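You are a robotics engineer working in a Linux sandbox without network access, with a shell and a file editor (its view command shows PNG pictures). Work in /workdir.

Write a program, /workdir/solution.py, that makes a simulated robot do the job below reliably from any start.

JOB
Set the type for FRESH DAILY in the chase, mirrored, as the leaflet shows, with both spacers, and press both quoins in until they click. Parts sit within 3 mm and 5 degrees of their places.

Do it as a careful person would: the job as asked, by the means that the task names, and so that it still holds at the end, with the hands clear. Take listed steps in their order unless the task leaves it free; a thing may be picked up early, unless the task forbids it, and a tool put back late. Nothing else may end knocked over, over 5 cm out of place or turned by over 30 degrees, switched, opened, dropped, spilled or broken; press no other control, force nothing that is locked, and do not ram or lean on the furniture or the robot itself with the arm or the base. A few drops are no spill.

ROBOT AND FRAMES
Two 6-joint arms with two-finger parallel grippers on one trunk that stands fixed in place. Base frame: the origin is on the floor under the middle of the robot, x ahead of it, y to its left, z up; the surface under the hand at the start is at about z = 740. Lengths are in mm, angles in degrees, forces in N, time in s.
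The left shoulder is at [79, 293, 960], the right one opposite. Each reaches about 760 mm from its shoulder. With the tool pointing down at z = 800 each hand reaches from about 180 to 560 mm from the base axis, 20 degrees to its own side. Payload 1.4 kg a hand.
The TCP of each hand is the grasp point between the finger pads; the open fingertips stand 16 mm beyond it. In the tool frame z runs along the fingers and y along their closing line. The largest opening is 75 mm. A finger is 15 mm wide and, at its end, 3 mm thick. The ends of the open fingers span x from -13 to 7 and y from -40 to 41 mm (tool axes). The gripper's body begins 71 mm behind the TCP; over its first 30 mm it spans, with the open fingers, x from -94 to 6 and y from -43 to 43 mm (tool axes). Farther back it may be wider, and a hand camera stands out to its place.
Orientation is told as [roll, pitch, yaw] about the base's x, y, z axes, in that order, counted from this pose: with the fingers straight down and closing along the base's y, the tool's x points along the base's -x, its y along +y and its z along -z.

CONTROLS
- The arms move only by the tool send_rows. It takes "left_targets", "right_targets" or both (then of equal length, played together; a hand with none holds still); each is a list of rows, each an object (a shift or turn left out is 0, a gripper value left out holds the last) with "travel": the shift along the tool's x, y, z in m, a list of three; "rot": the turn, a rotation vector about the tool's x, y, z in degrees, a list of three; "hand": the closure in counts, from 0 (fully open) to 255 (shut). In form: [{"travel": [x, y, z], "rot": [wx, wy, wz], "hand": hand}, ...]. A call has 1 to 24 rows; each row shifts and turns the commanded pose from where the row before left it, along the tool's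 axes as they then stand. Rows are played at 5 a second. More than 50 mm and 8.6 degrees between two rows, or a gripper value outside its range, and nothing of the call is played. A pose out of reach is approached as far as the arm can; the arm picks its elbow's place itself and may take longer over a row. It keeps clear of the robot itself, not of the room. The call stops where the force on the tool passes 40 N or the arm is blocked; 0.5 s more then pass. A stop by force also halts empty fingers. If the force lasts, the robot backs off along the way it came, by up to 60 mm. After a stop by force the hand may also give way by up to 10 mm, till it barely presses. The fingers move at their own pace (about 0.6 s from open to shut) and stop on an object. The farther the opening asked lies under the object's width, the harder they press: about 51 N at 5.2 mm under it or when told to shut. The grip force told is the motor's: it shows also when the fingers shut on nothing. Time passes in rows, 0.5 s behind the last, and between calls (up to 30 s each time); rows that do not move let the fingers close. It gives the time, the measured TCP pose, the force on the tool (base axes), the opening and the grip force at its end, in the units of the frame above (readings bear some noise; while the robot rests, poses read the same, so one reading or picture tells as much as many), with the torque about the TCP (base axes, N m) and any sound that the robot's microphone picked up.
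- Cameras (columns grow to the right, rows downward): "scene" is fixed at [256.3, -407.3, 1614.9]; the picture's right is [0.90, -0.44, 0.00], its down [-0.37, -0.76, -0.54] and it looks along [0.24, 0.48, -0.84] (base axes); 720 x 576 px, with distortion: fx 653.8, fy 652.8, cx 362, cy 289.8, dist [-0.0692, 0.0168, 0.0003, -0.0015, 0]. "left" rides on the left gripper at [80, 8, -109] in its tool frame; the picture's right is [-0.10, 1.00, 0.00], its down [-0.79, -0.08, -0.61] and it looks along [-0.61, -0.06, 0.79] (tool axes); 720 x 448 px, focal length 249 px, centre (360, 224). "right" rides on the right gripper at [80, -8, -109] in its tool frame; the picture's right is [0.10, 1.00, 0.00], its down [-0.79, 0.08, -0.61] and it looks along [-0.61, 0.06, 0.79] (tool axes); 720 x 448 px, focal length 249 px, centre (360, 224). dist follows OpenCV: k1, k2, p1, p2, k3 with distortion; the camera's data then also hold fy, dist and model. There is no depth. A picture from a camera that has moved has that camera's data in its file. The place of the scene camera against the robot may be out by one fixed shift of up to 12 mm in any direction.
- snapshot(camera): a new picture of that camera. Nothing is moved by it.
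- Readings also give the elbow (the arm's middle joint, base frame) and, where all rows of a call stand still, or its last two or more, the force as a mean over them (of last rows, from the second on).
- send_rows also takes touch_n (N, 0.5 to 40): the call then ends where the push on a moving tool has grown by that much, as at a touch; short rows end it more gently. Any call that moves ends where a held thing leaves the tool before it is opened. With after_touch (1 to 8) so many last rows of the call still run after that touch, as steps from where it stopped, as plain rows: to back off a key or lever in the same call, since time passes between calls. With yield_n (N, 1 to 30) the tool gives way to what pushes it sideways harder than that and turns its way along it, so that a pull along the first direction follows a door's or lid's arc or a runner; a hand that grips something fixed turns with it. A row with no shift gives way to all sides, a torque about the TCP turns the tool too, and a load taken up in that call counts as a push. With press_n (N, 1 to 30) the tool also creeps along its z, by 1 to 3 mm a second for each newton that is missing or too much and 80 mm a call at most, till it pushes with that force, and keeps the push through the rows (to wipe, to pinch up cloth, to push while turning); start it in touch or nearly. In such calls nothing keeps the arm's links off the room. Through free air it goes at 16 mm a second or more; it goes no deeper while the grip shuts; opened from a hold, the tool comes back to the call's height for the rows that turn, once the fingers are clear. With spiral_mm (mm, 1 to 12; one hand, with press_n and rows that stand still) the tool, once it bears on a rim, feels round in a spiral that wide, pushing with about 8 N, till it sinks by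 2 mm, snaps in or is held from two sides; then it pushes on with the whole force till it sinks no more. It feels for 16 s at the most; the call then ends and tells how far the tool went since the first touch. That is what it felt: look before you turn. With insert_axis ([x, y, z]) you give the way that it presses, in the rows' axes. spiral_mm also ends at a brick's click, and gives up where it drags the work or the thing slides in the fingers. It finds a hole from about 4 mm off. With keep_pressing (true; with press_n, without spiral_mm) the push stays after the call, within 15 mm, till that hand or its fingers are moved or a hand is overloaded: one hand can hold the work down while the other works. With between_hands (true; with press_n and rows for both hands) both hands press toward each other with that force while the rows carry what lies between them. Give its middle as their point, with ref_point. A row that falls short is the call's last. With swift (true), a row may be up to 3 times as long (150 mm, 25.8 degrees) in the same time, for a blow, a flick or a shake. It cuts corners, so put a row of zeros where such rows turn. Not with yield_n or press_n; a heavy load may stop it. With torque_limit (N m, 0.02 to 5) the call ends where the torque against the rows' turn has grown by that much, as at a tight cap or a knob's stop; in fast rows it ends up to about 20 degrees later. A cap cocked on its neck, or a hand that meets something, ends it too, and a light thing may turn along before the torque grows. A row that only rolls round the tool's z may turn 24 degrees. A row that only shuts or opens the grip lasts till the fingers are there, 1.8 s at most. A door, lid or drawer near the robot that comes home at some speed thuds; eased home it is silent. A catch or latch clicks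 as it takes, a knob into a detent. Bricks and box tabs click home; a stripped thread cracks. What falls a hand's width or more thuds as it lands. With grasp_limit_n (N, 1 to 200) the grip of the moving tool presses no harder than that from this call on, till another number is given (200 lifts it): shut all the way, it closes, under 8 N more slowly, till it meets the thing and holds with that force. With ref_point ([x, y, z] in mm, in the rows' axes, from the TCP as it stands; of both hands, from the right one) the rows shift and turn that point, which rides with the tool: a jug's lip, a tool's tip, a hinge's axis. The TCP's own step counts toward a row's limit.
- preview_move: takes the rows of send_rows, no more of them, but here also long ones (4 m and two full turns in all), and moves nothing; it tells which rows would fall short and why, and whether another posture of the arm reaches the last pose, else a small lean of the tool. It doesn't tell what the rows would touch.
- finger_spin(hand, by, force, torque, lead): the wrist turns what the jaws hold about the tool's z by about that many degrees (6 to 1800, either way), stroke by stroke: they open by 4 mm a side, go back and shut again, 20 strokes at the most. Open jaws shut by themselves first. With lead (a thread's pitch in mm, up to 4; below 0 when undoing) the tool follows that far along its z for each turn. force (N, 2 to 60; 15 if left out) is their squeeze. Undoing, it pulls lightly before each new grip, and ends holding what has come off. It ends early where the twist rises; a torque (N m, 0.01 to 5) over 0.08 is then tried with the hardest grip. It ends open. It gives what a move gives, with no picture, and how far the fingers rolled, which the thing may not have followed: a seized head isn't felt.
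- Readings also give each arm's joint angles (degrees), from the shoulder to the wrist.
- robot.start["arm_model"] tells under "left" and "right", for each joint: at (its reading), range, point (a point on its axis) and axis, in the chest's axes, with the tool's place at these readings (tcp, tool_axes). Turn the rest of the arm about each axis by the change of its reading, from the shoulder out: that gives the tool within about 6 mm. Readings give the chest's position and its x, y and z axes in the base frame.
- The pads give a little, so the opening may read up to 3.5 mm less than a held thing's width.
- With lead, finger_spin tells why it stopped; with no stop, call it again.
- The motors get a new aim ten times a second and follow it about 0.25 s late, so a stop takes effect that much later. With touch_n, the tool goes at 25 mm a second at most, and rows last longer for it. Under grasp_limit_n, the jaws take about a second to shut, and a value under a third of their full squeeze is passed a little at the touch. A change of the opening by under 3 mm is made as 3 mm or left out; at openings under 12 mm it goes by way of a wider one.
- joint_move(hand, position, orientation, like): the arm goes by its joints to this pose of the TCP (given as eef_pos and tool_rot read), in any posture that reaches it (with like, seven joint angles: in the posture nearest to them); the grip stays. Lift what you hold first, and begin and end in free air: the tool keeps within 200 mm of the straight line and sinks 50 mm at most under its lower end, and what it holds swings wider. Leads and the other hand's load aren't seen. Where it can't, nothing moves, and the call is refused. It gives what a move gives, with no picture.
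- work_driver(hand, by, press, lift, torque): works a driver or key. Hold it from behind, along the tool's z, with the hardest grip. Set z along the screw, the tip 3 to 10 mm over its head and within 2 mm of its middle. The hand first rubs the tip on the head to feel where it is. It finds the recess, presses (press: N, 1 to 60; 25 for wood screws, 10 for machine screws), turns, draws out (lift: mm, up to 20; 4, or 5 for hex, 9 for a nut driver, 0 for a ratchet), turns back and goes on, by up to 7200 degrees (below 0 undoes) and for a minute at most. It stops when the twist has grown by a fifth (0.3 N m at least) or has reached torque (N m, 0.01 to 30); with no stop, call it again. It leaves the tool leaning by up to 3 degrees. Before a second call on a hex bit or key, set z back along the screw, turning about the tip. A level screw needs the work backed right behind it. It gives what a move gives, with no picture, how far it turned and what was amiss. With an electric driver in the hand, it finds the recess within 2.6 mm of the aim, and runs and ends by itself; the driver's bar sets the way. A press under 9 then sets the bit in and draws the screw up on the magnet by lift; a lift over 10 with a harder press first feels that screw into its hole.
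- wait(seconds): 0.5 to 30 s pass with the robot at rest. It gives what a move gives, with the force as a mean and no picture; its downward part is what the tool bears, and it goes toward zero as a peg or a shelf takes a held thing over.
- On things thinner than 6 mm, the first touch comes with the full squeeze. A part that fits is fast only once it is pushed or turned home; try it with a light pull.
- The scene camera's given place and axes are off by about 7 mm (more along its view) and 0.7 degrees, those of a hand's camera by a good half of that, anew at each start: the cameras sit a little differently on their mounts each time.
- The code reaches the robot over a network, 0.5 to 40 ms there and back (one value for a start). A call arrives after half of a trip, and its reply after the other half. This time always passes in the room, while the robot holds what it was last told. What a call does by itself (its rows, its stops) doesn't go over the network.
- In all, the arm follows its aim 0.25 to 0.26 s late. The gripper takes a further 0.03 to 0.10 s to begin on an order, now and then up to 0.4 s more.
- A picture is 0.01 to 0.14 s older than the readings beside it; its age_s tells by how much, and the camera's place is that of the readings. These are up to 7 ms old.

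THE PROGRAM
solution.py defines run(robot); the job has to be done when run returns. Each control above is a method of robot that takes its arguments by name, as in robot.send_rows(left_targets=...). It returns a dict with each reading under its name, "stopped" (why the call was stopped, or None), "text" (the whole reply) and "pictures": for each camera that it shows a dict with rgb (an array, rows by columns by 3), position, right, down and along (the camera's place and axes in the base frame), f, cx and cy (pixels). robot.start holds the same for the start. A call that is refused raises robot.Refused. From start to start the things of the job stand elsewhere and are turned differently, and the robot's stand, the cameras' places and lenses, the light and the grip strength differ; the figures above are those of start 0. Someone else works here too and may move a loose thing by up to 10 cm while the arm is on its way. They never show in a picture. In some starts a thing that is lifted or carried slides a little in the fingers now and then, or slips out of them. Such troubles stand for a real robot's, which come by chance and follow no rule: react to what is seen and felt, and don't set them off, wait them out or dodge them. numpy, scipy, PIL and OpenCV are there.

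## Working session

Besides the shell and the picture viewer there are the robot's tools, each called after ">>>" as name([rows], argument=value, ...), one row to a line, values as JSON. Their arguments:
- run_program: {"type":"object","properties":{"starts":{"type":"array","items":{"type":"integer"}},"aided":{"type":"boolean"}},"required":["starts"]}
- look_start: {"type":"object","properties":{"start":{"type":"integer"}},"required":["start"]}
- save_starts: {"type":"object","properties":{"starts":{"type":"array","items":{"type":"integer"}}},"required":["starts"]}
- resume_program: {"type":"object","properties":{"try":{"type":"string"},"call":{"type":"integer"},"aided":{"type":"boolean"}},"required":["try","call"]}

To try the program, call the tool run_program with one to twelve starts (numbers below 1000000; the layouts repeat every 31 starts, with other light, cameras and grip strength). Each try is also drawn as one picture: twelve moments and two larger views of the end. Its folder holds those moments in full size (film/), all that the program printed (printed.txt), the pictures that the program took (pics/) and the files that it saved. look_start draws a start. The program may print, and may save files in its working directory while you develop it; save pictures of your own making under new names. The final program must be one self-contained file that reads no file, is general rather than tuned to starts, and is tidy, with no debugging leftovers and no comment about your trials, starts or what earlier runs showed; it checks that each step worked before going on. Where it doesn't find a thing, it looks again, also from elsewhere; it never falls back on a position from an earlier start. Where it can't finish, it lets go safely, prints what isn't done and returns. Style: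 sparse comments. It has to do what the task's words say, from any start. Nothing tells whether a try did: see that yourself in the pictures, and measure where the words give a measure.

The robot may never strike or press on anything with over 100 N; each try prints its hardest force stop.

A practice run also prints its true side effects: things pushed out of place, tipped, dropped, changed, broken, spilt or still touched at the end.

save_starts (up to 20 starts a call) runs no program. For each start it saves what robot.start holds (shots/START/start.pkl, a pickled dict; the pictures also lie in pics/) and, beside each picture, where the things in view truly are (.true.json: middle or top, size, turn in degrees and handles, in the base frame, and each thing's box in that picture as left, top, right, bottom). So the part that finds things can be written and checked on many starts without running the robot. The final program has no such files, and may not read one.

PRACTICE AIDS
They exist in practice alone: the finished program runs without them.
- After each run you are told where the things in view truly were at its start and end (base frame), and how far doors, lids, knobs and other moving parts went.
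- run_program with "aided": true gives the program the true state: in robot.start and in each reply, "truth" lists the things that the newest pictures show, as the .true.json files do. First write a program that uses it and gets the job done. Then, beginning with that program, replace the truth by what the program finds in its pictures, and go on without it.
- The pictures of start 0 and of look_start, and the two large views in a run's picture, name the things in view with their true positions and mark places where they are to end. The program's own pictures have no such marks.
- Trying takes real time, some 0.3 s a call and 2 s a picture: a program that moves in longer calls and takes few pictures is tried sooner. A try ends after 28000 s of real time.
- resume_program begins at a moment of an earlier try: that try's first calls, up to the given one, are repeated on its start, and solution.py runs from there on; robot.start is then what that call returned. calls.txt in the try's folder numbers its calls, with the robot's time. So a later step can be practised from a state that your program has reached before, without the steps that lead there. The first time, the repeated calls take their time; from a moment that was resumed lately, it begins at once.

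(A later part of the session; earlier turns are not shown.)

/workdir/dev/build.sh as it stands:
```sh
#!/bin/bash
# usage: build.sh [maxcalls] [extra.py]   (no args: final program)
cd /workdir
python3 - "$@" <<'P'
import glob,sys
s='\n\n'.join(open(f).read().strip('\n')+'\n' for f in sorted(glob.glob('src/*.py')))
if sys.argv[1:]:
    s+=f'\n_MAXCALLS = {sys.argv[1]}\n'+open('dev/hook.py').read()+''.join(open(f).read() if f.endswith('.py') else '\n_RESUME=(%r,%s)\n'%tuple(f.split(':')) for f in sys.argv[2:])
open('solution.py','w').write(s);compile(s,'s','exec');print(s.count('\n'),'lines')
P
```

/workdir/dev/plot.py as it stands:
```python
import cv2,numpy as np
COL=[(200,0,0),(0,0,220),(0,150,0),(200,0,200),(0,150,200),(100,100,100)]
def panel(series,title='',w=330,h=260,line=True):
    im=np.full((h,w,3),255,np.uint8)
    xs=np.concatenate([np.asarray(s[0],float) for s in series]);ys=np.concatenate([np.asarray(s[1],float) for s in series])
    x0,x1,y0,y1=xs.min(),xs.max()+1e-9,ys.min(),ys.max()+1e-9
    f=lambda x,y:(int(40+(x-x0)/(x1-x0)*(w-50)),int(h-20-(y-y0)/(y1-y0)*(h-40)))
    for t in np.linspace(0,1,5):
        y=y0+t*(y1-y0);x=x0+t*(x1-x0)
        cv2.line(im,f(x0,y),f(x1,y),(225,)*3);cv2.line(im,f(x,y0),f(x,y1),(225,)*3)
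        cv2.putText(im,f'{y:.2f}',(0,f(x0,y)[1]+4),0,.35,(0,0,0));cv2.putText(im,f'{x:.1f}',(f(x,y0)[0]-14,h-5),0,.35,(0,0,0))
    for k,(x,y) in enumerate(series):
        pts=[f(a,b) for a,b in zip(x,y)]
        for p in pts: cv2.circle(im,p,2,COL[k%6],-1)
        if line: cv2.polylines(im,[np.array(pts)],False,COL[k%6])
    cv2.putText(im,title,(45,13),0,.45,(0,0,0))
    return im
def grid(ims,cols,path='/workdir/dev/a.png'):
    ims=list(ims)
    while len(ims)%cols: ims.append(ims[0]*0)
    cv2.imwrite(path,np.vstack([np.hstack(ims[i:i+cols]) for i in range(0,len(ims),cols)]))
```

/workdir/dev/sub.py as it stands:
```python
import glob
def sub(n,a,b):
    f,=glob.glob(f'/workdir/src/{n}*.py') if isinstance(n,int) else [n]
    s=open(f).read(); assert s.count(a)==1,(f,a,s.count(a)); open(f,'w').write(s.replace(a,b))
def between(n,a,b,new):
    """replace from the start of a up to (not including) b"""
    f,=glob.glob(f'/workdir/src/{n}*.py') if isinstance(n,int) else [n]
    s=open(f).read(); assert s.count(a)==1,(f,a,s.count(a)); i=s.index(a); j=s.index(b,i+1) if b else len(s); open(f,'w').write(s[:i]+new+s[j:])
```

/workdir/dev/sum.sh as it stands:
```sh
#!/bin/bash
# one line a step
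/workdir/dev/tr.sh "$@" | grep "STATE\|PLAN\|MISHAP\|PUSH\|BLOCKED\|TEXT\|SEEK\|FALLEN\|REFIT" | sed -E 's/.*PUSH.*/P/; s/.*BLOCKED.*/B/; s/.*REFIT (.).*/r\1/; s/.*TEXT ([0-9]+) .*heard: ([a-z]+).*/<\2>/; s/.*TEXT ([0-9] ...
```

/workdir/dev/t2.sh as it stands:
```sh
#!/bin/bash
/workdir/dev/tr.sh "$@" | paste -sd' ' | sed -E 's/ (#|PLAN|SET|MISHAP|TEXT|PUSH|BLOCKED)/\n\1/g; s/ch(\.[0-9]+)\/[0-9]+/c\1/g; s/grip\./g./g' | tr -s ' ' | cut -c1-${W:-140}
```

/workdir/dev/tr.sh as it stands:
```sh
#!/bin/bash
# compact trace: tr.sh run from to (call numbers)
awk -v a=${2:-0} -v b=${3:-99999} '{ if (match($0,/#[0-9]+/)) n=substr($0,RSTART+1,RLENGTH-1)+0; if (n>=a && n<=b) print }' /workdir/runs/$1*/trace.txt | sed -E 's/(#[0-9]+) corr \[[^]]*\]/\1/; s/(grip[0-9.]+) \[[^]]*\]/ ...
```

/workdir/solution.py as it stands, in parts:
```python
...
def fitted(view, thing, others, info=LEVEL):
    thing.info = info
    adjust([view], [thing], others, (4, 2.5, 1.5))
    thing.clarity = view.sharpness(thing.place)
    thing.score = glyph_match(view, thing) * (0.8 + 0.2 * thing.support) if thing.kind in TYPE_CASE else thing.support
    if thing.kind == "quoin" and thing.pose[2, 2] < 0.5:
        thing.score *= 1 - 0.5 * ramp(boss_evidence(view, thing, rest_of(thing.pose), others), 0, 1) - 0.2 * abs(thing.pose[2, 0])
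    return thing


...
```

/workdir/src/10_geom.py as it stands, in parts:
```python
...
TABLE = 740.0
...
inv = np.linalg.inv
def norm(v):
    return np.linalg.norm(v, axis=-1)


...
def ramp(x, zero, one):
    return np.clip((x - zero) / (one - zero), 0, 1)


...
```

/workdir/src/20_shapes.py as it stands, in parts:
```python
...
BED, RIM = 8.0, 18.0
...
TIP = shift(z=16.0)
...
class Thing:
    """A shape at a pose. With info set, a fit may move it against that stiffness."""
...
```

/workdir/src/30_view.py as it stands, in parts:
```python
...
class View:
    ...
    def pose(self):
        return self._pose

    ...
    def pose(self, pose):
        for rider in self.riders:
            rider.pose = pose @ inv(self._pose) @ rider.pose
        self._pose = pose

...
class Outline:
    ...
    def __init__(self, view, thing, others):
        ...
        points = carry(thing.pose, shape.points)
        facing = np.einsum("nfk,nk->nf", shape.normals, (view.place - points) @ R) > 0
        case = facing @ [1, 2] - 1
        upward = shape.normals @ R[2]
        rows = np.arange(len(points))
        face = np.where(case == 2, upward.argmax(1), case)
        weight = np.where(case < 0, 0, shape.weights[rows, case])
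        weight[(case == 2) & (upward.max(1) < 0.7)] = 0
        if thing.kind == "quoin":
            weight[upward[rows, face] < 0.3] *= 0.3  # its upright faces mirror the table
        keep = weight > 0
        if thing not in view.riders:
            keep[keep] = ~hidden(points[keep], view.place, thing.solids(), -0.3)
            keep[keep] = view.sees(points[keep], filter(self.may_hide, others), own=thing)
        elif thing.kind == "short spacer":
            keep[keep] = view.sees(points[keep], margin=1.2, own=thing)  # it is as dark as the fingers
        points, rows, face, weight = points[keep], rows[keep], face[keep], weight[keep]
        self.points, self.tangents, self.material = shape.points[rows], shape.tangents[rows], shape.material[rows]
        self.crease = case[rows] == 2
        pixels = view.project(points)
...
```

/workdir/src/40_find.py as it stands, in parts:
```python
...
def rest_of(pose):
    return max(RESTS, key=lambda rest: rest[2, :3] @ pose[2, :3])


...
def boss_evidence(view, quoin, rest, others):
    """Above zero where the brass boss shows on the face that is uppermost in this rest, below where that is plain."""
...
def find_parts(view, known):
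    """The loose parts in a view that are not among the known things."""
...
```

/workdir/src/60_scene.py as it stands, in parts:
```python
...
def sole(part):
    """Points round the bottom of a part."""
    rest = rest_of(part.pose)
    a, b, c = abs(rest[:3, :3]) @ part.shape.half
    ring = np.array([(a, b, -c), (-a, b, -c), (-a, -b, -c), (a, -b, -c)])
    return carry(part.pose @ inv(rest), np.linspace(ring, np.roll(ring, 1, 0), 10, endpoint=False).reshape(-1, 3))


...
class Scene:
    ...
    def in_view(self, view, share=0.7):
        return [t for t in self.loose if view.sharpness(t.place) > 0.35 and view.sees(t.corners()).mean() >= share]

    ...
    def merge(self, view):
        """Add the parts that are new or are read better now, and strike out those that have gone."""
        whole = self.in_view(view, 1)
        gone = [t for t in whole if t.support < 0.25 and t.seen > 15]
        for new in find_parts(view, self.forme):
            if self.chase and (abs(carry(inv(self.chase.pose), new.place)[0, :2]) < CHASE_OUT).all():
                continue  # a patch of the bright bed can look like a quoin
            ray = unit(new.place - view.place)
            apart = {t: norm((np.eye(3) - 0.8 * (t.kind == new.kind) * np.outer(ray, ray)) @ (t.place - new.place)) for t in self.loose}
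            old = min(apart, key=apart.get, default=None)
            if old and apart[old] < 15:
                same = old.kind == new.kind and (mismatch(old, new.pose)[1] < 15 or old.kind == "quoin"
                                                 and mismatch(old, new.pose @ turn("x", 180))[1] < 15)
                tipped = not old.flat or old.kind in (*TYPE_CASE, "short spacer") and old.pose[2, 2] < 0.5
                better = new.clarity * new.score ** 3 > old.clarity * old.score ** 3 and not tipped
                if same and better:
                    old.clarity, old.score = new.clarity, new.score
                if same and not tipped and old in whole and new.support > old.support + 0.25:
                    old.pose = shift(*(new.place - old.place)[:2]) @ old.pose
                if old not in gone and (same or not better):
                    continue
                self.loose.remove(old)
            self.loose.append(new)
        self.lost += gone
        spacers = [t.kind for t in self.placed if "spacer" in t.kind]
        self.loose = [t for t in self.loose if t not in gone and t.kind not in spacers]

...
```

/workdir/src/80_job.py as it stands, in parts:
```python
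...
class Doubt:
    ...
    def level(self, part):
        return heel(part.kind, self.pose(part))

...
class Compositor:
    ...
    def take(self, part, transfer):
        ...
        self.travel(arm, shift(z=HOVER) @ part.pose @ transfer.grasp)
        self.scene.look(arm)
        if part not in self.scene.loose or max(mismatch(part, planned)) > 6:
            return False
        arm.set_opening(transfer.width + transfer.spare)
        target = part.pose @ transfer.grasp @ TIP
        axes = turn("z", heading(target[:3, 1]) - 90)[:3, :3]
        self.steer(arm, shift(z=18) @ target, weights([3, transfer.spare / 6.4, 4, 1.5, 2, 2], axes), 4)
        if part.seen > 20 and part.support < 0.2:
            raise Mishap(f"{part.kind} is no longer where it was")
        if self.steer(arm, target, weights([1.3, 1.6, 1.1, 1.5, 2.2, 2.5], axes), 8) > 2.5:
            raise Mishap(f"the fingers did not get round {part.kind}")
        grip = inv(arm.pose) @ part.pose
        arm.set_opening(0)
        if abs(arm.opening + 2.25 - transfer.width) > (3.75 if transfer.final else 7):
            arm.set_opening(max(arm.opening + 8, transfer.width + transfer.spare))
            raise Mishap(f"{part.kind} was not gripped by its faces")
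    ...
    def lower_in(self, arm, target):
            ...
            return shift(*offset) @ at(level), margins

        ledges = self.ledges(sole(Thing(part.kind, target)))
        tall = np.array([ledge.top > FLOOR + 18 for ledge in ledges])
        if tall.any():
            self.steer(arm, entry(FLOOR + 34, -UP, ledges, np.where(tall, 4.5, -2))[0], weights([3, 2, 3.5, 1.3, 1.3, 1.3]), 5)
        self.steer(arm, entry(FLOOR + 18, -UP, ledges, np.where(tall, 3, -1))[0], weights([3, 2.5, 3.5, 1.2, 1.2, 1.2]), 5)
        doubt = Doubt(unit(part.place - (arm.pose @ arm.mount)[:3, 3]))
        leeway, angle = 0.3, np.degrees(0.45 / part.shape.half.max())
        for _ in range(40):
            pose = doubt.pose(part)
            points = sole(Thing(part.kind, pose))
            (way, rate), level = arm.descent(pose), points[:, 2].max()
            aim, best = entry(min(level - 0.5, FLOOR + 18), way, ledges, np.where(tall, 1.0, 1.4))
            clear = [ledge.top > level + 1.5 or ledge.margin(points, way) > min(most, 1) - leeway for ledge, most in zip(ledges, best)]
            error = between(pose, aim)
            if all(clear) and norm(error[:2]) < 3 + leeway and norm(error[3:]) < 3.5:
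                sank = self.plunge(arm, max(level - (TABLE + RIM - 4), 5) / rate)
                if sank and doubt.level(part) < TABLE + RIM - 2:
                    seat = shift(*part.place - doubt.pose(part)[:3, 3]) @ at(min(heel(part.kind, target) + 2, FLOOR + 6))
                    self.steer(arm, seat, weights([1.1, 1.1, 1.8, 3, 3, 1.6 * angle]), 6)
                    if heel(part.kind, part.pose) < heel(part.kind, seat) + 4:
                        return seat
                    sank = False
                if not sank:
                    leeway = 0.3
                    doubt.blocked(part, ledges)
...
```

```bash
cd /workdir && python3 - <<'E'
import sys; sys.path.insert(0,'dev')
from sub import *
sub(40,'''    if thing.kind == "quoin" and thing.pose[2, 2] < 0.5:
        thing.score *= 1 - 0.5 * ramp(boss_evidence(view, thing, rest_of(thing.pose), others), 0, 1) - 0.2 * abs(thing.pose[2, 0])
''','''    if thing.kind == "quoin":
        boss = ramp(boss_evidence(view, thing, rest_of(thing.pose), others), 0, 1)
        thing.score *= 0.63 + 0.37 * boss if thing.pose[2, 2] > 0.5 else 1 - 0.5 * boss - 0.2 * abs(thing.pose[2, 0])
''')
E
grep -n "def adjust" -A48 src/30_view.py; grep -n "class Thing" -A45 src/20_shapes.py; W=170 dev/sum.sh 031_start54 | head -20
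```

```text
193:def adjust(views, things, others=(), reaches=(6, 4, 2.5, 1.5)):
194-    """Move the views and things that have info set until the things' edges lie on those in the pictures."""
195-    free = [x for x in (*views, *things) if x.info is not None]
196-    slot = {x: slice(6 * i, 6 * i + 6) for i, x in enumerate(free)}
197-    priors = {x: x.pose for x in free}
198-    outlines = []
199-    for count, reach in enumerate(reaches):
200-        if count in (0, len(reaches) - 2):
201-            outlines = [Outline(view, thing, [*things, *others]) for view in views for thing in things]
202-            outlines = [o for o in outlines if len(o.points)]
203-        for outline in outlines:
204-            outline.search(reach)
205-        for scale in (0.5, 0.3, 0.25) if free else ():
206-            H, g = np.zeros((6 * len(free),) * 2), np.zeros(6 * len(free))
207-            for x in free:
208-                H[slot[x], slot[x]], g[slot[x]] = x.info, x.info @ between(priors[x], x.pose)
209-            for o in outlines:
210-                points = carry(o.thing.pose, o.points)
211-                miss, *nudged = o.misses(points + 0.01 * np.eye(4, 3, -1)[:, None])
212-                slope = (nudged - miss).T * 100
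213-                weight = o.weight * o.trust / (1 + (miss / (scale * reach)) ** 2) ** 2 / max(1, reach / 3)
214-                parts = [(slot[x], sign * np.c_[slope, np.radians(np.cross(points - x.place, slope))])
215-                         for x, sign in ((o.thing, 1), (o.view, -1)) if x in slot]
216-                for a, A in parts:
217-                    g[a] += A.T @ (weight * miss)
218-                    for b, B in parts:
219-                        H[a, b] += A.T @ (weight[:, None] * B)
220-            step = -np.linalg.solve(H, g)
221-            for x in free:
222-                x.pose = moved(x.pose, step[slot[x]])
223-    for thing in things:
224-        own = [o for o in outlines if o.thing is thing]
225-        thing.seen = sum(o.weight.sum() for o in own)
226-        hits = sum(o.weight @ (np.exp(-o.misses(carry(thing.pose, o.points)) ** 2) * (o.trust > 0.15)) for o in own)
227-        thing.support = hits / max(thing.seen, 1e-6)
228-    for x in free:
229-        x.info = None
230-
231-
216:class Thing:
217-    """A shape at a pose. With info set, a fit may move it against that stiffness."""
218-
219-    def __init__(self, kind, pose, shape=None):
220-        self.kind, self.pose, self.shape = kind, pose, shape or SHAPES[kind]
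221-        self.info = None
222-        self.slot, self.failures = None, []
223-        self.support = self.seen = self.score = self.clarity = self.boss = 0.0
224-
225-    @property
226-    def place(self):
227-        return self.pose[:3, 3]
228-
229-    @property
230-    def bottom(self):
231-        return self.place[2] - abs(self.pose[2, :3]) @ self.shape.half
232-
233-    @property
234-    def flat(self):
235-        return abs(self.pose[2, :3]).max() > 0.9999
236-
237-    @property
238-    def sure(self):
239-        return self.score > (0.7 if self.kind in TYPE_CASE else 0.55)
240-
241-    def corners(self):
242-        return carry(self.pose, CORNERS * self.shape.half)
243-
244-    def solids(self):
245-        return self.shape.solids @ inv(self.pose)
246-
247-

44 short spacer rw14 20>20 405,-11>586,-77 
63 short spacer lw13 -30>60/40 407,-12>400,30 ; rw14 20>20 400,30>586,-77 
95 short spacer rw14 20>20 407,43>586,-77 B B B B B
```

```bash
cd /workdir && dev/t2.sh 031_start54 78 115 | cut -c1-260
```

```text
#78 c.87 jog [0 0 0 -.5 0 0] [0 0 0 -.1 0 0] 
#80 c.87 steer miss 1.0 [.7 -1.5 -.2 -.6 .1 .2] 
#85 look left t=108 corr [-1.3 1.8 1.1 .7 -.6 .2] q6 F8 c8 n 13 g.87 at [-187.8 61.3 61.2 -18.9 35.7 58.5] 
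#87 c.80 g.68 at [-185.9 54.6 27.5 -20.3 36.4 57.2] steer miss .7 [-.1 .5 2.8 -.3 -.3 .1] jog [-.3 0 0 .9 -.8 .9] [-.5 0 0 .9 -1 .9] 
#89 c.79 g.77 at [-185.3 56.4 23.4 -20.2 37.4 57.4] steer miss .4 [-.7 -1.2 -.1 0 -1.2 0] 
#95 look left t=117 corr [.4 -.8 -.6 .3 .2 .1] q7 F8 c9 n 14 STATE 95
PLAN short spacer right w14 tilt 20/0>20/0 from [407.2 43.3 746.5] to [586.7 -77.3 754.5] 
#99 look right t=127 corr [-.2 -.9 -.8 -.3 -.2 .1] D7 L7 F7 s0 s8 c9 n 15 
#103 c.91 jog [0 -.2 0 0 .6 0] [.1 -.1 -.1 0 .6 .1] 
#105 c.91 steer miss .7 [1.5 -.3 1.7 .2 .1 0] 
#107 c.89 jog [0 0 0 -.7 0 0] [0 -.1 0 -.6 .1 0] 
#109 c.90 steer miss .5 [-.1 0 .6 .1 .1 .1] 
#113 look right t=141 corr [-2.2 2.7 1 .4 .1 .3] L8 R6 q5 Y7 F3 c9 n 15 g.51 at [-1.1 -51.6 41.3 .3 .3 -.2] 
#115 c.92 g.62 at [-2.2 -50.8 14.8 -.1 .2 .1] steer miss 1.0 [2.2 -2.6 3.2 .1 -.2 -.1] jog [0 0 0 -.7 1 -.2] [0 0 .3 -1.6 .8 -.2]
```

```bash
cd /workdir && sed -n 1,200p dev/hook.py
```

```text
# ---- development hooks
import pickle, time, traceback
np.set_printoptions(suppress=True, precision=1, linewidth=220)
_T = open('trace.txt', 'w', buffering=1); _V = []; _J = []; _N = [0]; _C = []
def _p(*a, **k): print(*a, file=_T, **k)
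def _wrap(cls, name, before=None, after=None):
    f = getattr(cls, name)
    def g(*a, **k):
        s = before(*a, **k) if before else None
        try: r = f(*a, **k)
        except Mishap as e:
            if not hasattr(e, 'seen'): e.seen = 1; _p('  MISHAP in', name, e)
            raise
        try:
            if after: after(r, s, *a, **k)
        except Exception as e: _p('HOOK', name, e)
        return r
    setattr(cls, name, g)
def _rel(sc, t):
    T = inv(sc.chase.pose) @ t.pose; T = min((T @ S for S in t.shape.symmetries), key=lambda M: -np.trace(M))
    d = between(np.eye(4), T); d[2] -= BED + t.shape.half[2]; return d
def _rec(tag):
    def f(view, s, sc, arm, *a):
        _V.append(dict(n=_N[0], tag=tag, arm=arm.name, pose=view.pose, q=arm.q, mount=arm.mount, opening=arm.opening, hand=view.riders[0].pose, balance=arm.balance,
                       things=[(t.kind, t.pose, t.support, t.seen) for t in sc.things], nforme=len(sc.forme), held=arm.held and (arm.held.kind, arm.held.pose), truth=_N[1:]))
        if tag == 'look': _p(f'  #{_N[0]} look {arm.name} t={arm.reply["clock"]:.0f} corr', between(s, arm.pose), ' '.join(f'{t.kind[0]}{t.support*10:.0f}' for t in sc.in_view(view) + sc.forme[:1]), 'n', len(sc.loose))
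        else: _p(f'    #{_N[0]} corr', between(s, arm.pose), f'ch{sc.chase.support:.2f}/{sc.chase.seen:.0f}', end='' if arm.held else '\n')
    return f
_wrap(Scene, 'look', lambda sc, arm, *a: arm.pose, _rec('look'))
_wrap(Scene, 'track', lambda sc, arm: arm.pose, _rec('track'))
def _grip(r, s, c, arm, *a):
    _V[-1]['held'] = (arm.held.kind, arm.held.pose); d = between(s, arm.grip)
    _p(f' grip{arm.held.support:.2f}', d[[0, 2, 4]], 'at', _rel(c.scene, arm.held), 'F', np.array(arm.reply[arm.name + '_force']).round())
_wrap(Compositor, 'check_grip', lambda c, arm, *a: arm.grip, _grip)
_wrap(Compositor, 'steer', None, lambda r, s, c, arm, target, *a, **k: _p(f'   steer miss {r:.1f}', between(arm.held.pose if arm.held else arm.pose @ TIP, target)))
_wrap(Arm, 'jog', lambda arm, *a, **k: arm.q, lambda r, s, arm, change: _p('      jog', change, arm.q - s))
_wrap(Arm, 'play', lambda arm, *a, **k: arm.q, lambda r, s, arm, cmds, **k: _J.append((_N[0], arm.name, s, np.array(cmds), arm.q, arm.neutral.copy(), arm.friction.copy(), np.r_[arm.reply[arm.name + '_force'], arm.reply[arm.name + '_moment']])))
_wrap(Arm, 'push', None, lambda r, s, arm, f, *a: _p('   PUSH', f, 'read', _J[-2][-1][:3], 'moved', between(forward(arm.side, _J[-2][2]), forward(arm.side, _J[-2][4]))))
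_wrap(Doubt, 'blocked', None, lambda r, s, d, *a: _p('   BLOCKED', d.steps[d.costs.argmin()], round(d.costs.min())))
_wrap(Scene, 'measure_forme', None, lambda r, s, sc, *a: _p('SET', ' '.join(f'{t.kind[0]}{_rel(sc, t)[[0, 1, 5]]}{t.support*10:.0f}' for t in sc.placed)))
def _desc(t, pick):
    a, b = pick @ t.grasp, t.put @ t.grasp; f = lambda T: round(np.degrees(np.arctan2(-T[2, 0], -T[2, 2]))); l = lambda T: round(np.degrees(np.arccos(min(1, abs(T[2, :3]).max()))))
    return f"{t.arm.name} w{t.width} tilt {f(a)}/{l(pick)}>{f(b)}/{l(t.put)} from {pick[:3, 3]} to {t.put[:3, 3]}"
_wrap(Planner, 'route', None, lambda r, s, p: _p('PLAN', p.part.kind, ' ; '.join(map(_desc, r, [p.part.pose] + [levelled(t.put) for t in r]))))
_wrap(Planner, 'aside', None, lambda r, s, p: _p('PLAN ASIDE', p.part.kind, ' ; '.join(map(_desc, r, [p.part.pose] + [levelled(t.put) for t in r]))))
_wrap(Compositor, '__init__', None, lambda r, s, c, *a: _C.append(c))
class _P(pickle.Pickler):
    def persistent_id(s, o):
        if isinstance(o, _Robot): return 'robot'
        if isinstance(o, Shape):
            for k, v in SHAPES.items():
                if v is o: return 'S' + k
        if isinstance(o, type) and globals().get(o.__name__) is o: return 'C' + o.__name__
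class _U(pickle.Unpickler):
    def persistent_load(s, i): return s.robot if i == 'robot' else SHAPES[i[1:]] if i[0] == 'S' else globals()[i[1:]]
def _save(c, *a): _p(f'STATE {_N[0]}'); _P(open(f'state{_N[0]}.pkl', 'wb')).dump(c)
_wrap(Compositor, 'step', _save)
_wrap(Compositor, 'seek', lambda c, kind, last=None: _p('SEEK', kind, last and last.place))
_wrap(Scene, 'refit', lambda sc, v, t, b: (t.support, _rel(sc, t)), lambda r, s, sc, v, t, b: _p(f'  REFIT {t.kind} {s[0]:.2f}/{t.seen:.0f}', s[1][[0, 1, 5]], _rel(sc, t)[[0, 1, 5]]))
_wrap(Compositor, 'check_seat', None, lambda r, s, c, t, v: _p('SEEK-SEAT', t.kind[0], t.flat))
_ff = find_fallen
def find_fallen(*a):
    for v in a[1]: v.__dict__.pop('materials', None)
    _P(open(f'fallen{_N[0]}.pkl', 'wb')).dump((a, _N[1:])); r = _ff(*a)
    _p('FALLEN', _N[0], r and (r.kind, r.place, r.pose[2, :3], round(r.support, 2), round(r.seen))); return r
_RESUME = None
class _Stop(Exception): pass
class _Robot:
    def __init__(s, r): s.r = r; s.start = r.start; s.Refused = r.Refused
    def __getattr__(s, name):
        def f(**k):
            if _N[0] >= _MAXCALLS: raise _Stop()
            _N[0] += 1; r = getattr(s.r, name)(**k)
            if 'truth' in r: _N[1:] = [r['truth']]
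            if r['stopped'] or any(w in r['text'] for w in ('click', 'thud', 'sound', 'heard', 'out of reach')): _p('  TEXT', _N[0], r['stopped'], [l for l in r['text'].split('\n') if not l.startswith(('left_', 'right_', 'chest', 'clock'))])
            return r
        return f
_run = run
def run(robot):
    try:
        if _RESUME:
            u = _U(open('/workdir/runs/%s/state%d.pkl' % _RESUME, 'rb')); u.robot = _Robot(robot); c = u.load(); _N[0] = _RESUME[1]; _C.append(c); c.work()
        else: _run(_Robot(robot))
    except _Stop: print('stopped by limit')
    except Exception: e = "\n".join(l for l in traceback.format_exc().split("\n") if "^^" not in l and "~~" not in l); _p(e[-900:]); print(e[-200:])
    finally:
        pickle.dump(dict(V=_V, J=_J), open('log.pkl', 'wb')); print('cpu', round(time.process_time()))
```

```bash
cd /workdir && cat > dev/tstale.py <<'E'
from lib import *
V=pickle.load(open('runs/031_start54/log.pkl','rb'))['V']
for l in V:
    if 94<l['n']<112: print(l['n'],l['tag'],[(T[:3,3].round(),round(s,2),round(n)) for k,T,s,n in l['things'] if k=='short spacer'])
E
python3 dev/tstale.py
```

```text
95 look [(array([407.,  43., 746.]), np.float64(0.55), 61)]
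99 look [(array([408.,  43., 746.]), np.float64(0.0), 17), (array([395.,  18., 746.]), np.float64(0.82), 22)]
103 track [(array([408.,  43., 746.]), np.float64(0.0), 16), (array([395.,  18., 746.]), np.float64(0.82), 36)]
105 track [(array([408.,  43., 746.]), np.float64(0.0), 16), (array([395.,  18., 746.]), np.float64(0.82), 36)]
107 track [(array([408.,  43., 746.]), np.float64(0.0), 14), (array([395.,  18., 746.]), np.float64(0.79), 36)]
109 track [(array([408.,  43., 746.]), np.float64(0.0), 14), (array([395.,  18., 746.]), np.float64(0.81), 36)]
```

```bash
cd /workdir && cat > dev/tstale.py <<'E'
from lib import *
n=0
for run in sorted(glob.glob('runs/0[23]*')):
    if run<'runs/026' or not os.path.exists(run+'/log.pkl'): continue
    V=pickle.load(open(run+'/log.pkl','rb'))['V']; out=[]
    for l in V:
        if l['tag']!='track' or l['held']: continue
        tip=(l['pose']@inv(l['mount'])@TIP)[:3,3]
        loose=l['things'][l['nforme']:]
        k,T,s,m=min(loose,key=lambda t:norm(t[1][:2,3]-tip[:2]))
        if norm(T[:2,3]-tip[:2])<35 and tip[2]-T[2,3]>10:
            n+=1
            if s<0.2*ramp(m,8,20) and m<=20: out.append((l['n'],k,round(float(s),2),round(m)))
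    if out: print(run,out)
print(n)
E
python3 dev/tstale.py
```

```text
746
```

```bash
cd /workdir && python3 - <<'E'
import sys; sys.path.insert(0,'dev')
from sub import *
sub(80,'if part.seen > 20 and part.support < 0.2:','if part.support < 0.2 * ramp(part.seen, 10, 20):')
sub(60,'''        whole = self.in_view(view, 1)
        gone = [t for t in whole if t.support < 0.25 and t.seen > 15]
        for new in find_parts(view, self.forme):
''','''        whole, found = self.in_view(view, 1), find_parts(view, self.forme)
        twinned = [t for t in self.in_view(view) if any(new.kind == t.kind for new in found)]
        gone = [t for t in self.loose if t in whole + twinned and t.support < 0.25 and t.seen > 15]
        for new in found:
''')
E
grep -n "boss = ramp" -B2 -A3 src/40_find.py; mkdir -p bak/032 && cp src/*.py bak/032/ && bash dev/build.sh 2200
```

```text
99-    thing.score = glyph_match(view, thing) * (0.8 + 0.2 * thing.support) if thing.kind in TYPE_CASE else thing.support
100-    if thing.kind == "quoin":
101:        boss = ramp(boss_evidence(view, thing, rest_of(thing.pose), others), 0, 1)
102-        thing.score *= 0.63 + 0.37 * boss if thing.pose[2, 2] > 0.5 else 1 - 0.5 * boss - 0.2 * abs(thing.pose[2, 0])
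103-    return thing
104-
2235 lines
```

```bash
cd /workdir && W=230 dev/sum.sh 030_start34 | head -12; dev/t2.sh 030_start34 105 200 | cut -c1-230
```

```text
2 
22 short spacer rw14 20>20 409,-47>591,-88 SEEK-SEAT s True 
66 P 
87 long spacer rw18 0>0 416,-153>400,-100 ; lw18 -20>-20/12 400,-100>591,-14 
110 long spacer lw18 -20>-20/12 399,-101>591,-14 B B B B B B B B !! step long spacer would not go in 
258 long spacer lw18 -23/14>-23/12 594,-16>591,-14 B B B B B B B B B !! step long spacer would not go in 
400 ASIDE long spacer lw18 -24/14>-25 593,-16>480,340 
412 long spacer lw18 -20>-20/12 482,341>591,-14 rl SEEK-SEAT l True 
450 F rw22 27>27 601,-213>440,-130 ; rw22 41>41 440,-130>619,-69 
479 F rw22 41>41 441,-133>619,-69 
511 R lw26 54>54 585,267>619,-45 rs 

#110 look right t=128 corr [.6 .8 -1.9 -.1 -.4 .1] q5 L8 l10 c9 n 14 STATE 110
PLAN long spacer left w18 tilt -20/0>-20/12 from [399.3 -101.8 746.5] to [591.7 -14.9 756.2] 
#114 look left t=138 corr [1.9 2.1 -.8 1 -.1 0] E7 P8 q6 F8 l10 c8 n 14 
#118 c.83 jog [0 -.6 0 0 .4 -.1] [0 -.4 -.1 0 .3 0] 
#120 c.82 steer miss .9 [1 0 3.5 -.6 -.3 .1] 
#122 c.82 steer miss .8 [1.2 .4 .9 -.3 -.2 0] 
#126 look left t=150 corr [-1.2 .5 .9 .3 .1 -.2] H8 S8 L8 q7 c8 n 13 g.74 at [-3.7 22.6 41.1 1 -10.8 .1] 
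#128 c.77 g.75 at [.6 20.3 15.4 .7 -11.7 .1] steer miss .6 [-.6 -.5 .6 -.7 -.3 -.2] jog [0 0 0 -.2 -.5 0] [0 -.1 -.1 0 -.4 0] 
#130 c.77 g.77 at [.2 18.9 16 .6 -11.6 .1] jog [0 0 0 0 0 .1] [0 0 0 .1 0 0] 
#132 c.79 g.77 at [.4 18.9 16 .7 -11.6 .1] jog [0 1.3 0 0 0 0] [0 1.1 .1 -.6 0 0] 
#134 c.75 g.77 at [-.9 19.5 6.4 1.2 -11.1 .1] jog [0 .7 0 0 0 0] [0 .2 0 -.2 0 0] 
#136 c.75 g.80 at [-.6 19.4 4.8 1.5 -11.2 .2] jog [0 .7 0 0 0 0] [.1 .1 0 -.2 0 0] 
#138 c.75 g.82 at [-.5 19.3 4.2 1.7 -11.2 .2] jog [0 .8 0 0 0 0] [0 0 0 0 0 .] 
#140 c.74 g.84 at [-.5 19.3 4.3 1.8 -11.1 .2] 
BLOCKED [-.1 -.1 1.1 .3 0 -.5] 7 jog [0 -.3 0 0 0 0] [0 -.1 -.1 .1 0 0] jog [0 -.3 0 0 0 0] [0 -.1 0 0 0 0] jog [0 -.3 0 0 0 0] [.1 0 0 .1 0
#145 c.77 g.84 at [.3 18.7 9.9 1.9 -11.4 .2] jog [0 .9 0 0 0 0] [-.1 .2 .1 0 0 0] 
#147 c.78 g.78 at [-.1 19 8.8 2 -11.2 .2] jog [0 .8 0 0 0 0] [0 .1 .7 -.9 0 0] 
#149 c.75 g.83 at [-.7 19.2 5.3 2 -11.2 .2] jog [0 -.4 0 .3 0 0] [.1 -.6 1.1 -1.2 0 .1] 
#151 c.74 g.84 at [-.5 19.2 4.6 1.9 -11.5 .3] jog [0 -.4 0 .4 0 0] [-.1 -.1 .3 -.2 0 0] 
#153 c.73 g.83 at [-.5 19.3 4.9 1.9 -11.5 .3] jog [0 -.4 0 .4 -.1 0] [0 -.6 .8 -.4 0 0] 
#155 c.75 g.84 at [-.9 19.4 7 2 -11.7 .3] jog [0 .7 0 0 0 0] [-.1 .2 .1 -.2 0 0] 
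#157 c.74 g.85 at [-.7 19.4 6.4 1.9 -11.6 .3] jog [0 .8 0 0 0 0] [0 .2 .1 -.3 0 0] 
#159 c.73 g.84 at [-.5 19.3 5.2 1.9 -11.7 .3] jog [0 .7 0 0 0 0] [0 0 0 0 0 .] 
#161 c.72 g.84 at [-.5 19.4 5.1 2 -11.6 .3] jog [0 .8 0 0 0 0] [0 0 0 -.1 -.1 0] 
#163 c.72 g.84 at [-.5 19.4 5.3 1.9 -11.6 .3] 
BLOCKED [.1 -.2 .9 .2 -.3 -.4] 11 jog [0 -.3 0 0 0 0] [.1 -.2 -.1 .1 .1 0] jog [0 -.3 0 0 0 0] [0 0 0 0 0 .] jog [0 -.3 0 0 0 0] [0 -.2 .1 .
#167 c.72 g.84 at [-.5 19.3 6.6 2 -11.7 .3] jog [0 -.3 0 .4 0 -.1] [-.1 -.8 1.2 -.6 0 0] 
#169 c.74 g.82 at [-1.3 19.7 9 1.9 -11.8 .3] jog [0 -.2 0 0 -.1 0] [0 -.2 .2 -.1 0 0] 
#171 c.74 g.78 at [-1.4 19.8 9.6 1.9 -11.9 .3] jog [0 -.2 0 0 0 .1] [0 -.3 .2 -.2 0 0] 
#173 c.73 g.83 at [-1.1 19.6 11.6 1.9 -12.1 .2] jog [0 -.2 0 -.2 0 .1] [-.1 -.4 .7 -.9 0 .1] 
#175 c.74 g.83 at [1 18.9 13.8 1.5 -12.8 .5] jog [0 1.2 0 0 0 0] [.1 .9 0 -.4 -.1 0] 
#177 c.74 g.83 at [-.6 19.5 6.4 1.8 -12.4 .4] jog [0 .7 0 0 0 0] [0 0 .2 -.3 0 0] 
#179 c.74 g.83 at [-.5 19.5 6 1.7 -12.5 .5] jog [0 .8 0 0 0 0] [.1 0 0 0 0 0] 
#181 c.75 g.84 at [-.4 19.5 5.9 1.8 -12.6 .5] 
BLOCKED [-1.3 -.6 4 .3 -.1 -.1] 17 jog [0 -.3 0 0 0 0] [0 -.1 -.1 .1 0 0] jog [0 -.3 0 0 0 0] [-.1 -.6 .4 0 .1 0] 
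#184 c.74 g.82 at [-.5 19.6 9.1 1.7 -12.6 .5] jog [0 0 0 -.4 .2 -.4] [0 0 .1 -.3 0 -.3] 
#186 c.75 g.84 at [-.3 19.4 9.2 1.6 -13 .2] jog [0 0 0 -.3 .2 0] [0 0 0 0 0 .] 
#188 c.76 g.84 at [-.3 19.4 9.3 1.6 -13 .2] jog [0 0 0 -.3 .2 0] [0 0 0 0 0 .] 
#190 c.74 g.84 at [-.5 19.4 8.8 1.6 -13 .2] jog [0 0 0 -.3 .2 0] [0 0 .1 -.1 0 0] 
#192 c.75 g.84 at [-.7 19.5 8.4 1.6 -13 .2] jog [0 -.3 0 0 0 0] [-.1 -.1 .4 -.4 0 0] jog [0 -.3 0 0 0 0] [.1 -.4 .2 -.1 0 0] 
#195 c.76 g.80 at [.2 19 11.3 1.4 -13.6 .2] jog [0 0 0 -.2 .3 0] [0 0 .2 -.8 .1 0] 
#197 c.76 g.84 at [2 18.7 11.2 1.4 -14.2 .3] jog [0 1.3 0 0 0 0] [0 .3 .1 -.1 -.1 0] 
#199 c.76 g.84 at [1.5 18.9 9.6 1.4 -14.1 .3] jog [0 1.2 0 0 0 0] [0 0 0 0 0 .]
```

```bash
cd /workdir && grep -n "RIM\b.*=\|BED.*=\|spacer" src/20_shapes.py src/10_geom.py | head; dev/t2.sh 030_start57 85 125 | cut -c1-200
```

```text
src/20_shapes.py:121:BED, RIM = 8.0, 18.0
src/20_shapes.py:146:SHAPES.update({"long spacer": bar_shape((9, 65.5, 6.45), BRASS), "short spacer": bar_shape((51, 7, 6.45), DARK, 0.16),

#86 c.80 jog [0 -.2 0 0 0 .1] [.1 -.3 0 -.1 0 .1] 
#88 c.81 steer miss 1.0 [-.3 .5 -1.1 .3 -.1 -.2] 
#92 look left t=110 corr [-2.4 -2.4 1.8 -.2 .4 -.4] D8 A7 H8 c8 n 13 g.72 at [-4.4 18.1 43.3 .8 -11.2 -.6] 
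#94 c.76 g.78 at [-1.6 17.4 13.9 0 -11.8 .1] steer miss .9 [1.6 2.3 2.1 0 -.2 -.1] jog [0 0 0 0 .7 -.1] [.1 -.1 -.3 0 .7 -.2] 
#96 c.76 g.82 at [.7 17.9 14 .6 -12.5 .1] jog [0 0 0 .3 .3 -.2] [0 0 0 .5 .1 -.2] 
#98 c.75 g.83 at [-.9 19.3 12.5 1 -12.1 .1] jog [0 0 0 -.1 0 0] [-.1 0 0 .1 0 0] 
#100 c.76 g.83 at [-.7 19.4 12.6 1 -12.1 .1] jog [0 1 0 0 0 .] [0 1 -.3 -.3 .1 0] 
#102 c.77 g.82 at [-.9 19.9 5.4 1.2 -11.8 .2] jog [0 0 0 0 -.2 -.2] [0 -.1 0 0 -.1 -.2] 
#104 c.78 g.82 at [-1.1 19.9 5.5 1.2 -11.8 0] jog [0 0 0 0 -.2 0] [0 0 0 0 0 .] 
#106 c.77 g.82 at [-1.1 19.8 5.5 1.2 -11.9 0] jog [0 .7 0 0 0 0] [0 .1 .2 -.4 0 0] 
#108 c.76 g.82 at [-1 19.7 4.8 1.2 -12 .1] jog [0 .8 0 0 0 0] [0 0 0 0 0 .] 
#110 c.77 g.82 at [-1 19.7 4.8 1.2 -12 .1] 
BLOCKED [-.4 .4 1.6 .3 .3 .3] 8 jog [0 -.3 0 0 0 0] [0 -.7 1.2 -1.1 -.1 .1] 
#112 c.77 g.82 at [-.8 19.7 5.1 1 -12.3 .3] jog [0 0 0 -.2 -.2 -.6] [0 0 .1 0 0 -.2] 
#114 c.77 g.82 at [-1 19.8 5.3 1 -12.4 .2] jog [0 0 0 -.2 -.2 -.5] [-.1 0 0 -.1 -.1 -.1] 
#116 c.78 g.81 at [-1.1 19.8 5.4 1 -12.4 0] jog [0 0 0 -.2 -.3 0] [0 0 0 0 0 .1] 
#118 c.78 g.82 at [-1.1 19.8 5.4 1 -12.4 .1] jog [0 0 0 -.1 -.3 0] [0 0 -.1 -.1 -.4 0] 
#120 c.75 g.81 at [-1.2 18.6 6.3 .6 -12.4 0] jog [0 0 0 0 .2 -.2] [0 .1 -.2 .3 0 -.3] 
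#122 c.76 g.82 at [-1.5 18.7 6.5 .6 -12.5 -.2] jog [0 0 0 0 .1 0] [0 -.1 0 .1 0 0] 
#124 c.77 g.81 at [-1.5 18.8 7.1 .6 -12.4 -.2] jog [0 0 0 0 .1 .1] [0 0 0 0 .1 .1]
```

```bash
cd /workdir && python3 - <<'E'
import sys; sys.path.insert(0,'dev')
from sub import *
sub(80,'''        leeway, angle = 0.3, np.degrees(0.45 / part.shape.half.max())
''','''        leeway, angle = 0.3, np.degrees(0.45 / part.shape.half.max())
        slant = np.ptp(sole(Thing(part.kind, target))[:, 2])
''')
sub(80,'if sank and doubt.level(part) < TABLE + RIM - 2:','if sank and doubt.level(part) - slant < TABLE + RIM - 2:')
E
grep -n "slant\b" src/80_job.py; bash dev/build.sh 2200
```

```text
301:        slant = np.ptp(sole(Thing(part.kind, target))[:, 2])
311:                if sank and doubt.level(part) - slant < TABLE + RIM - 2:
2236 lines
```

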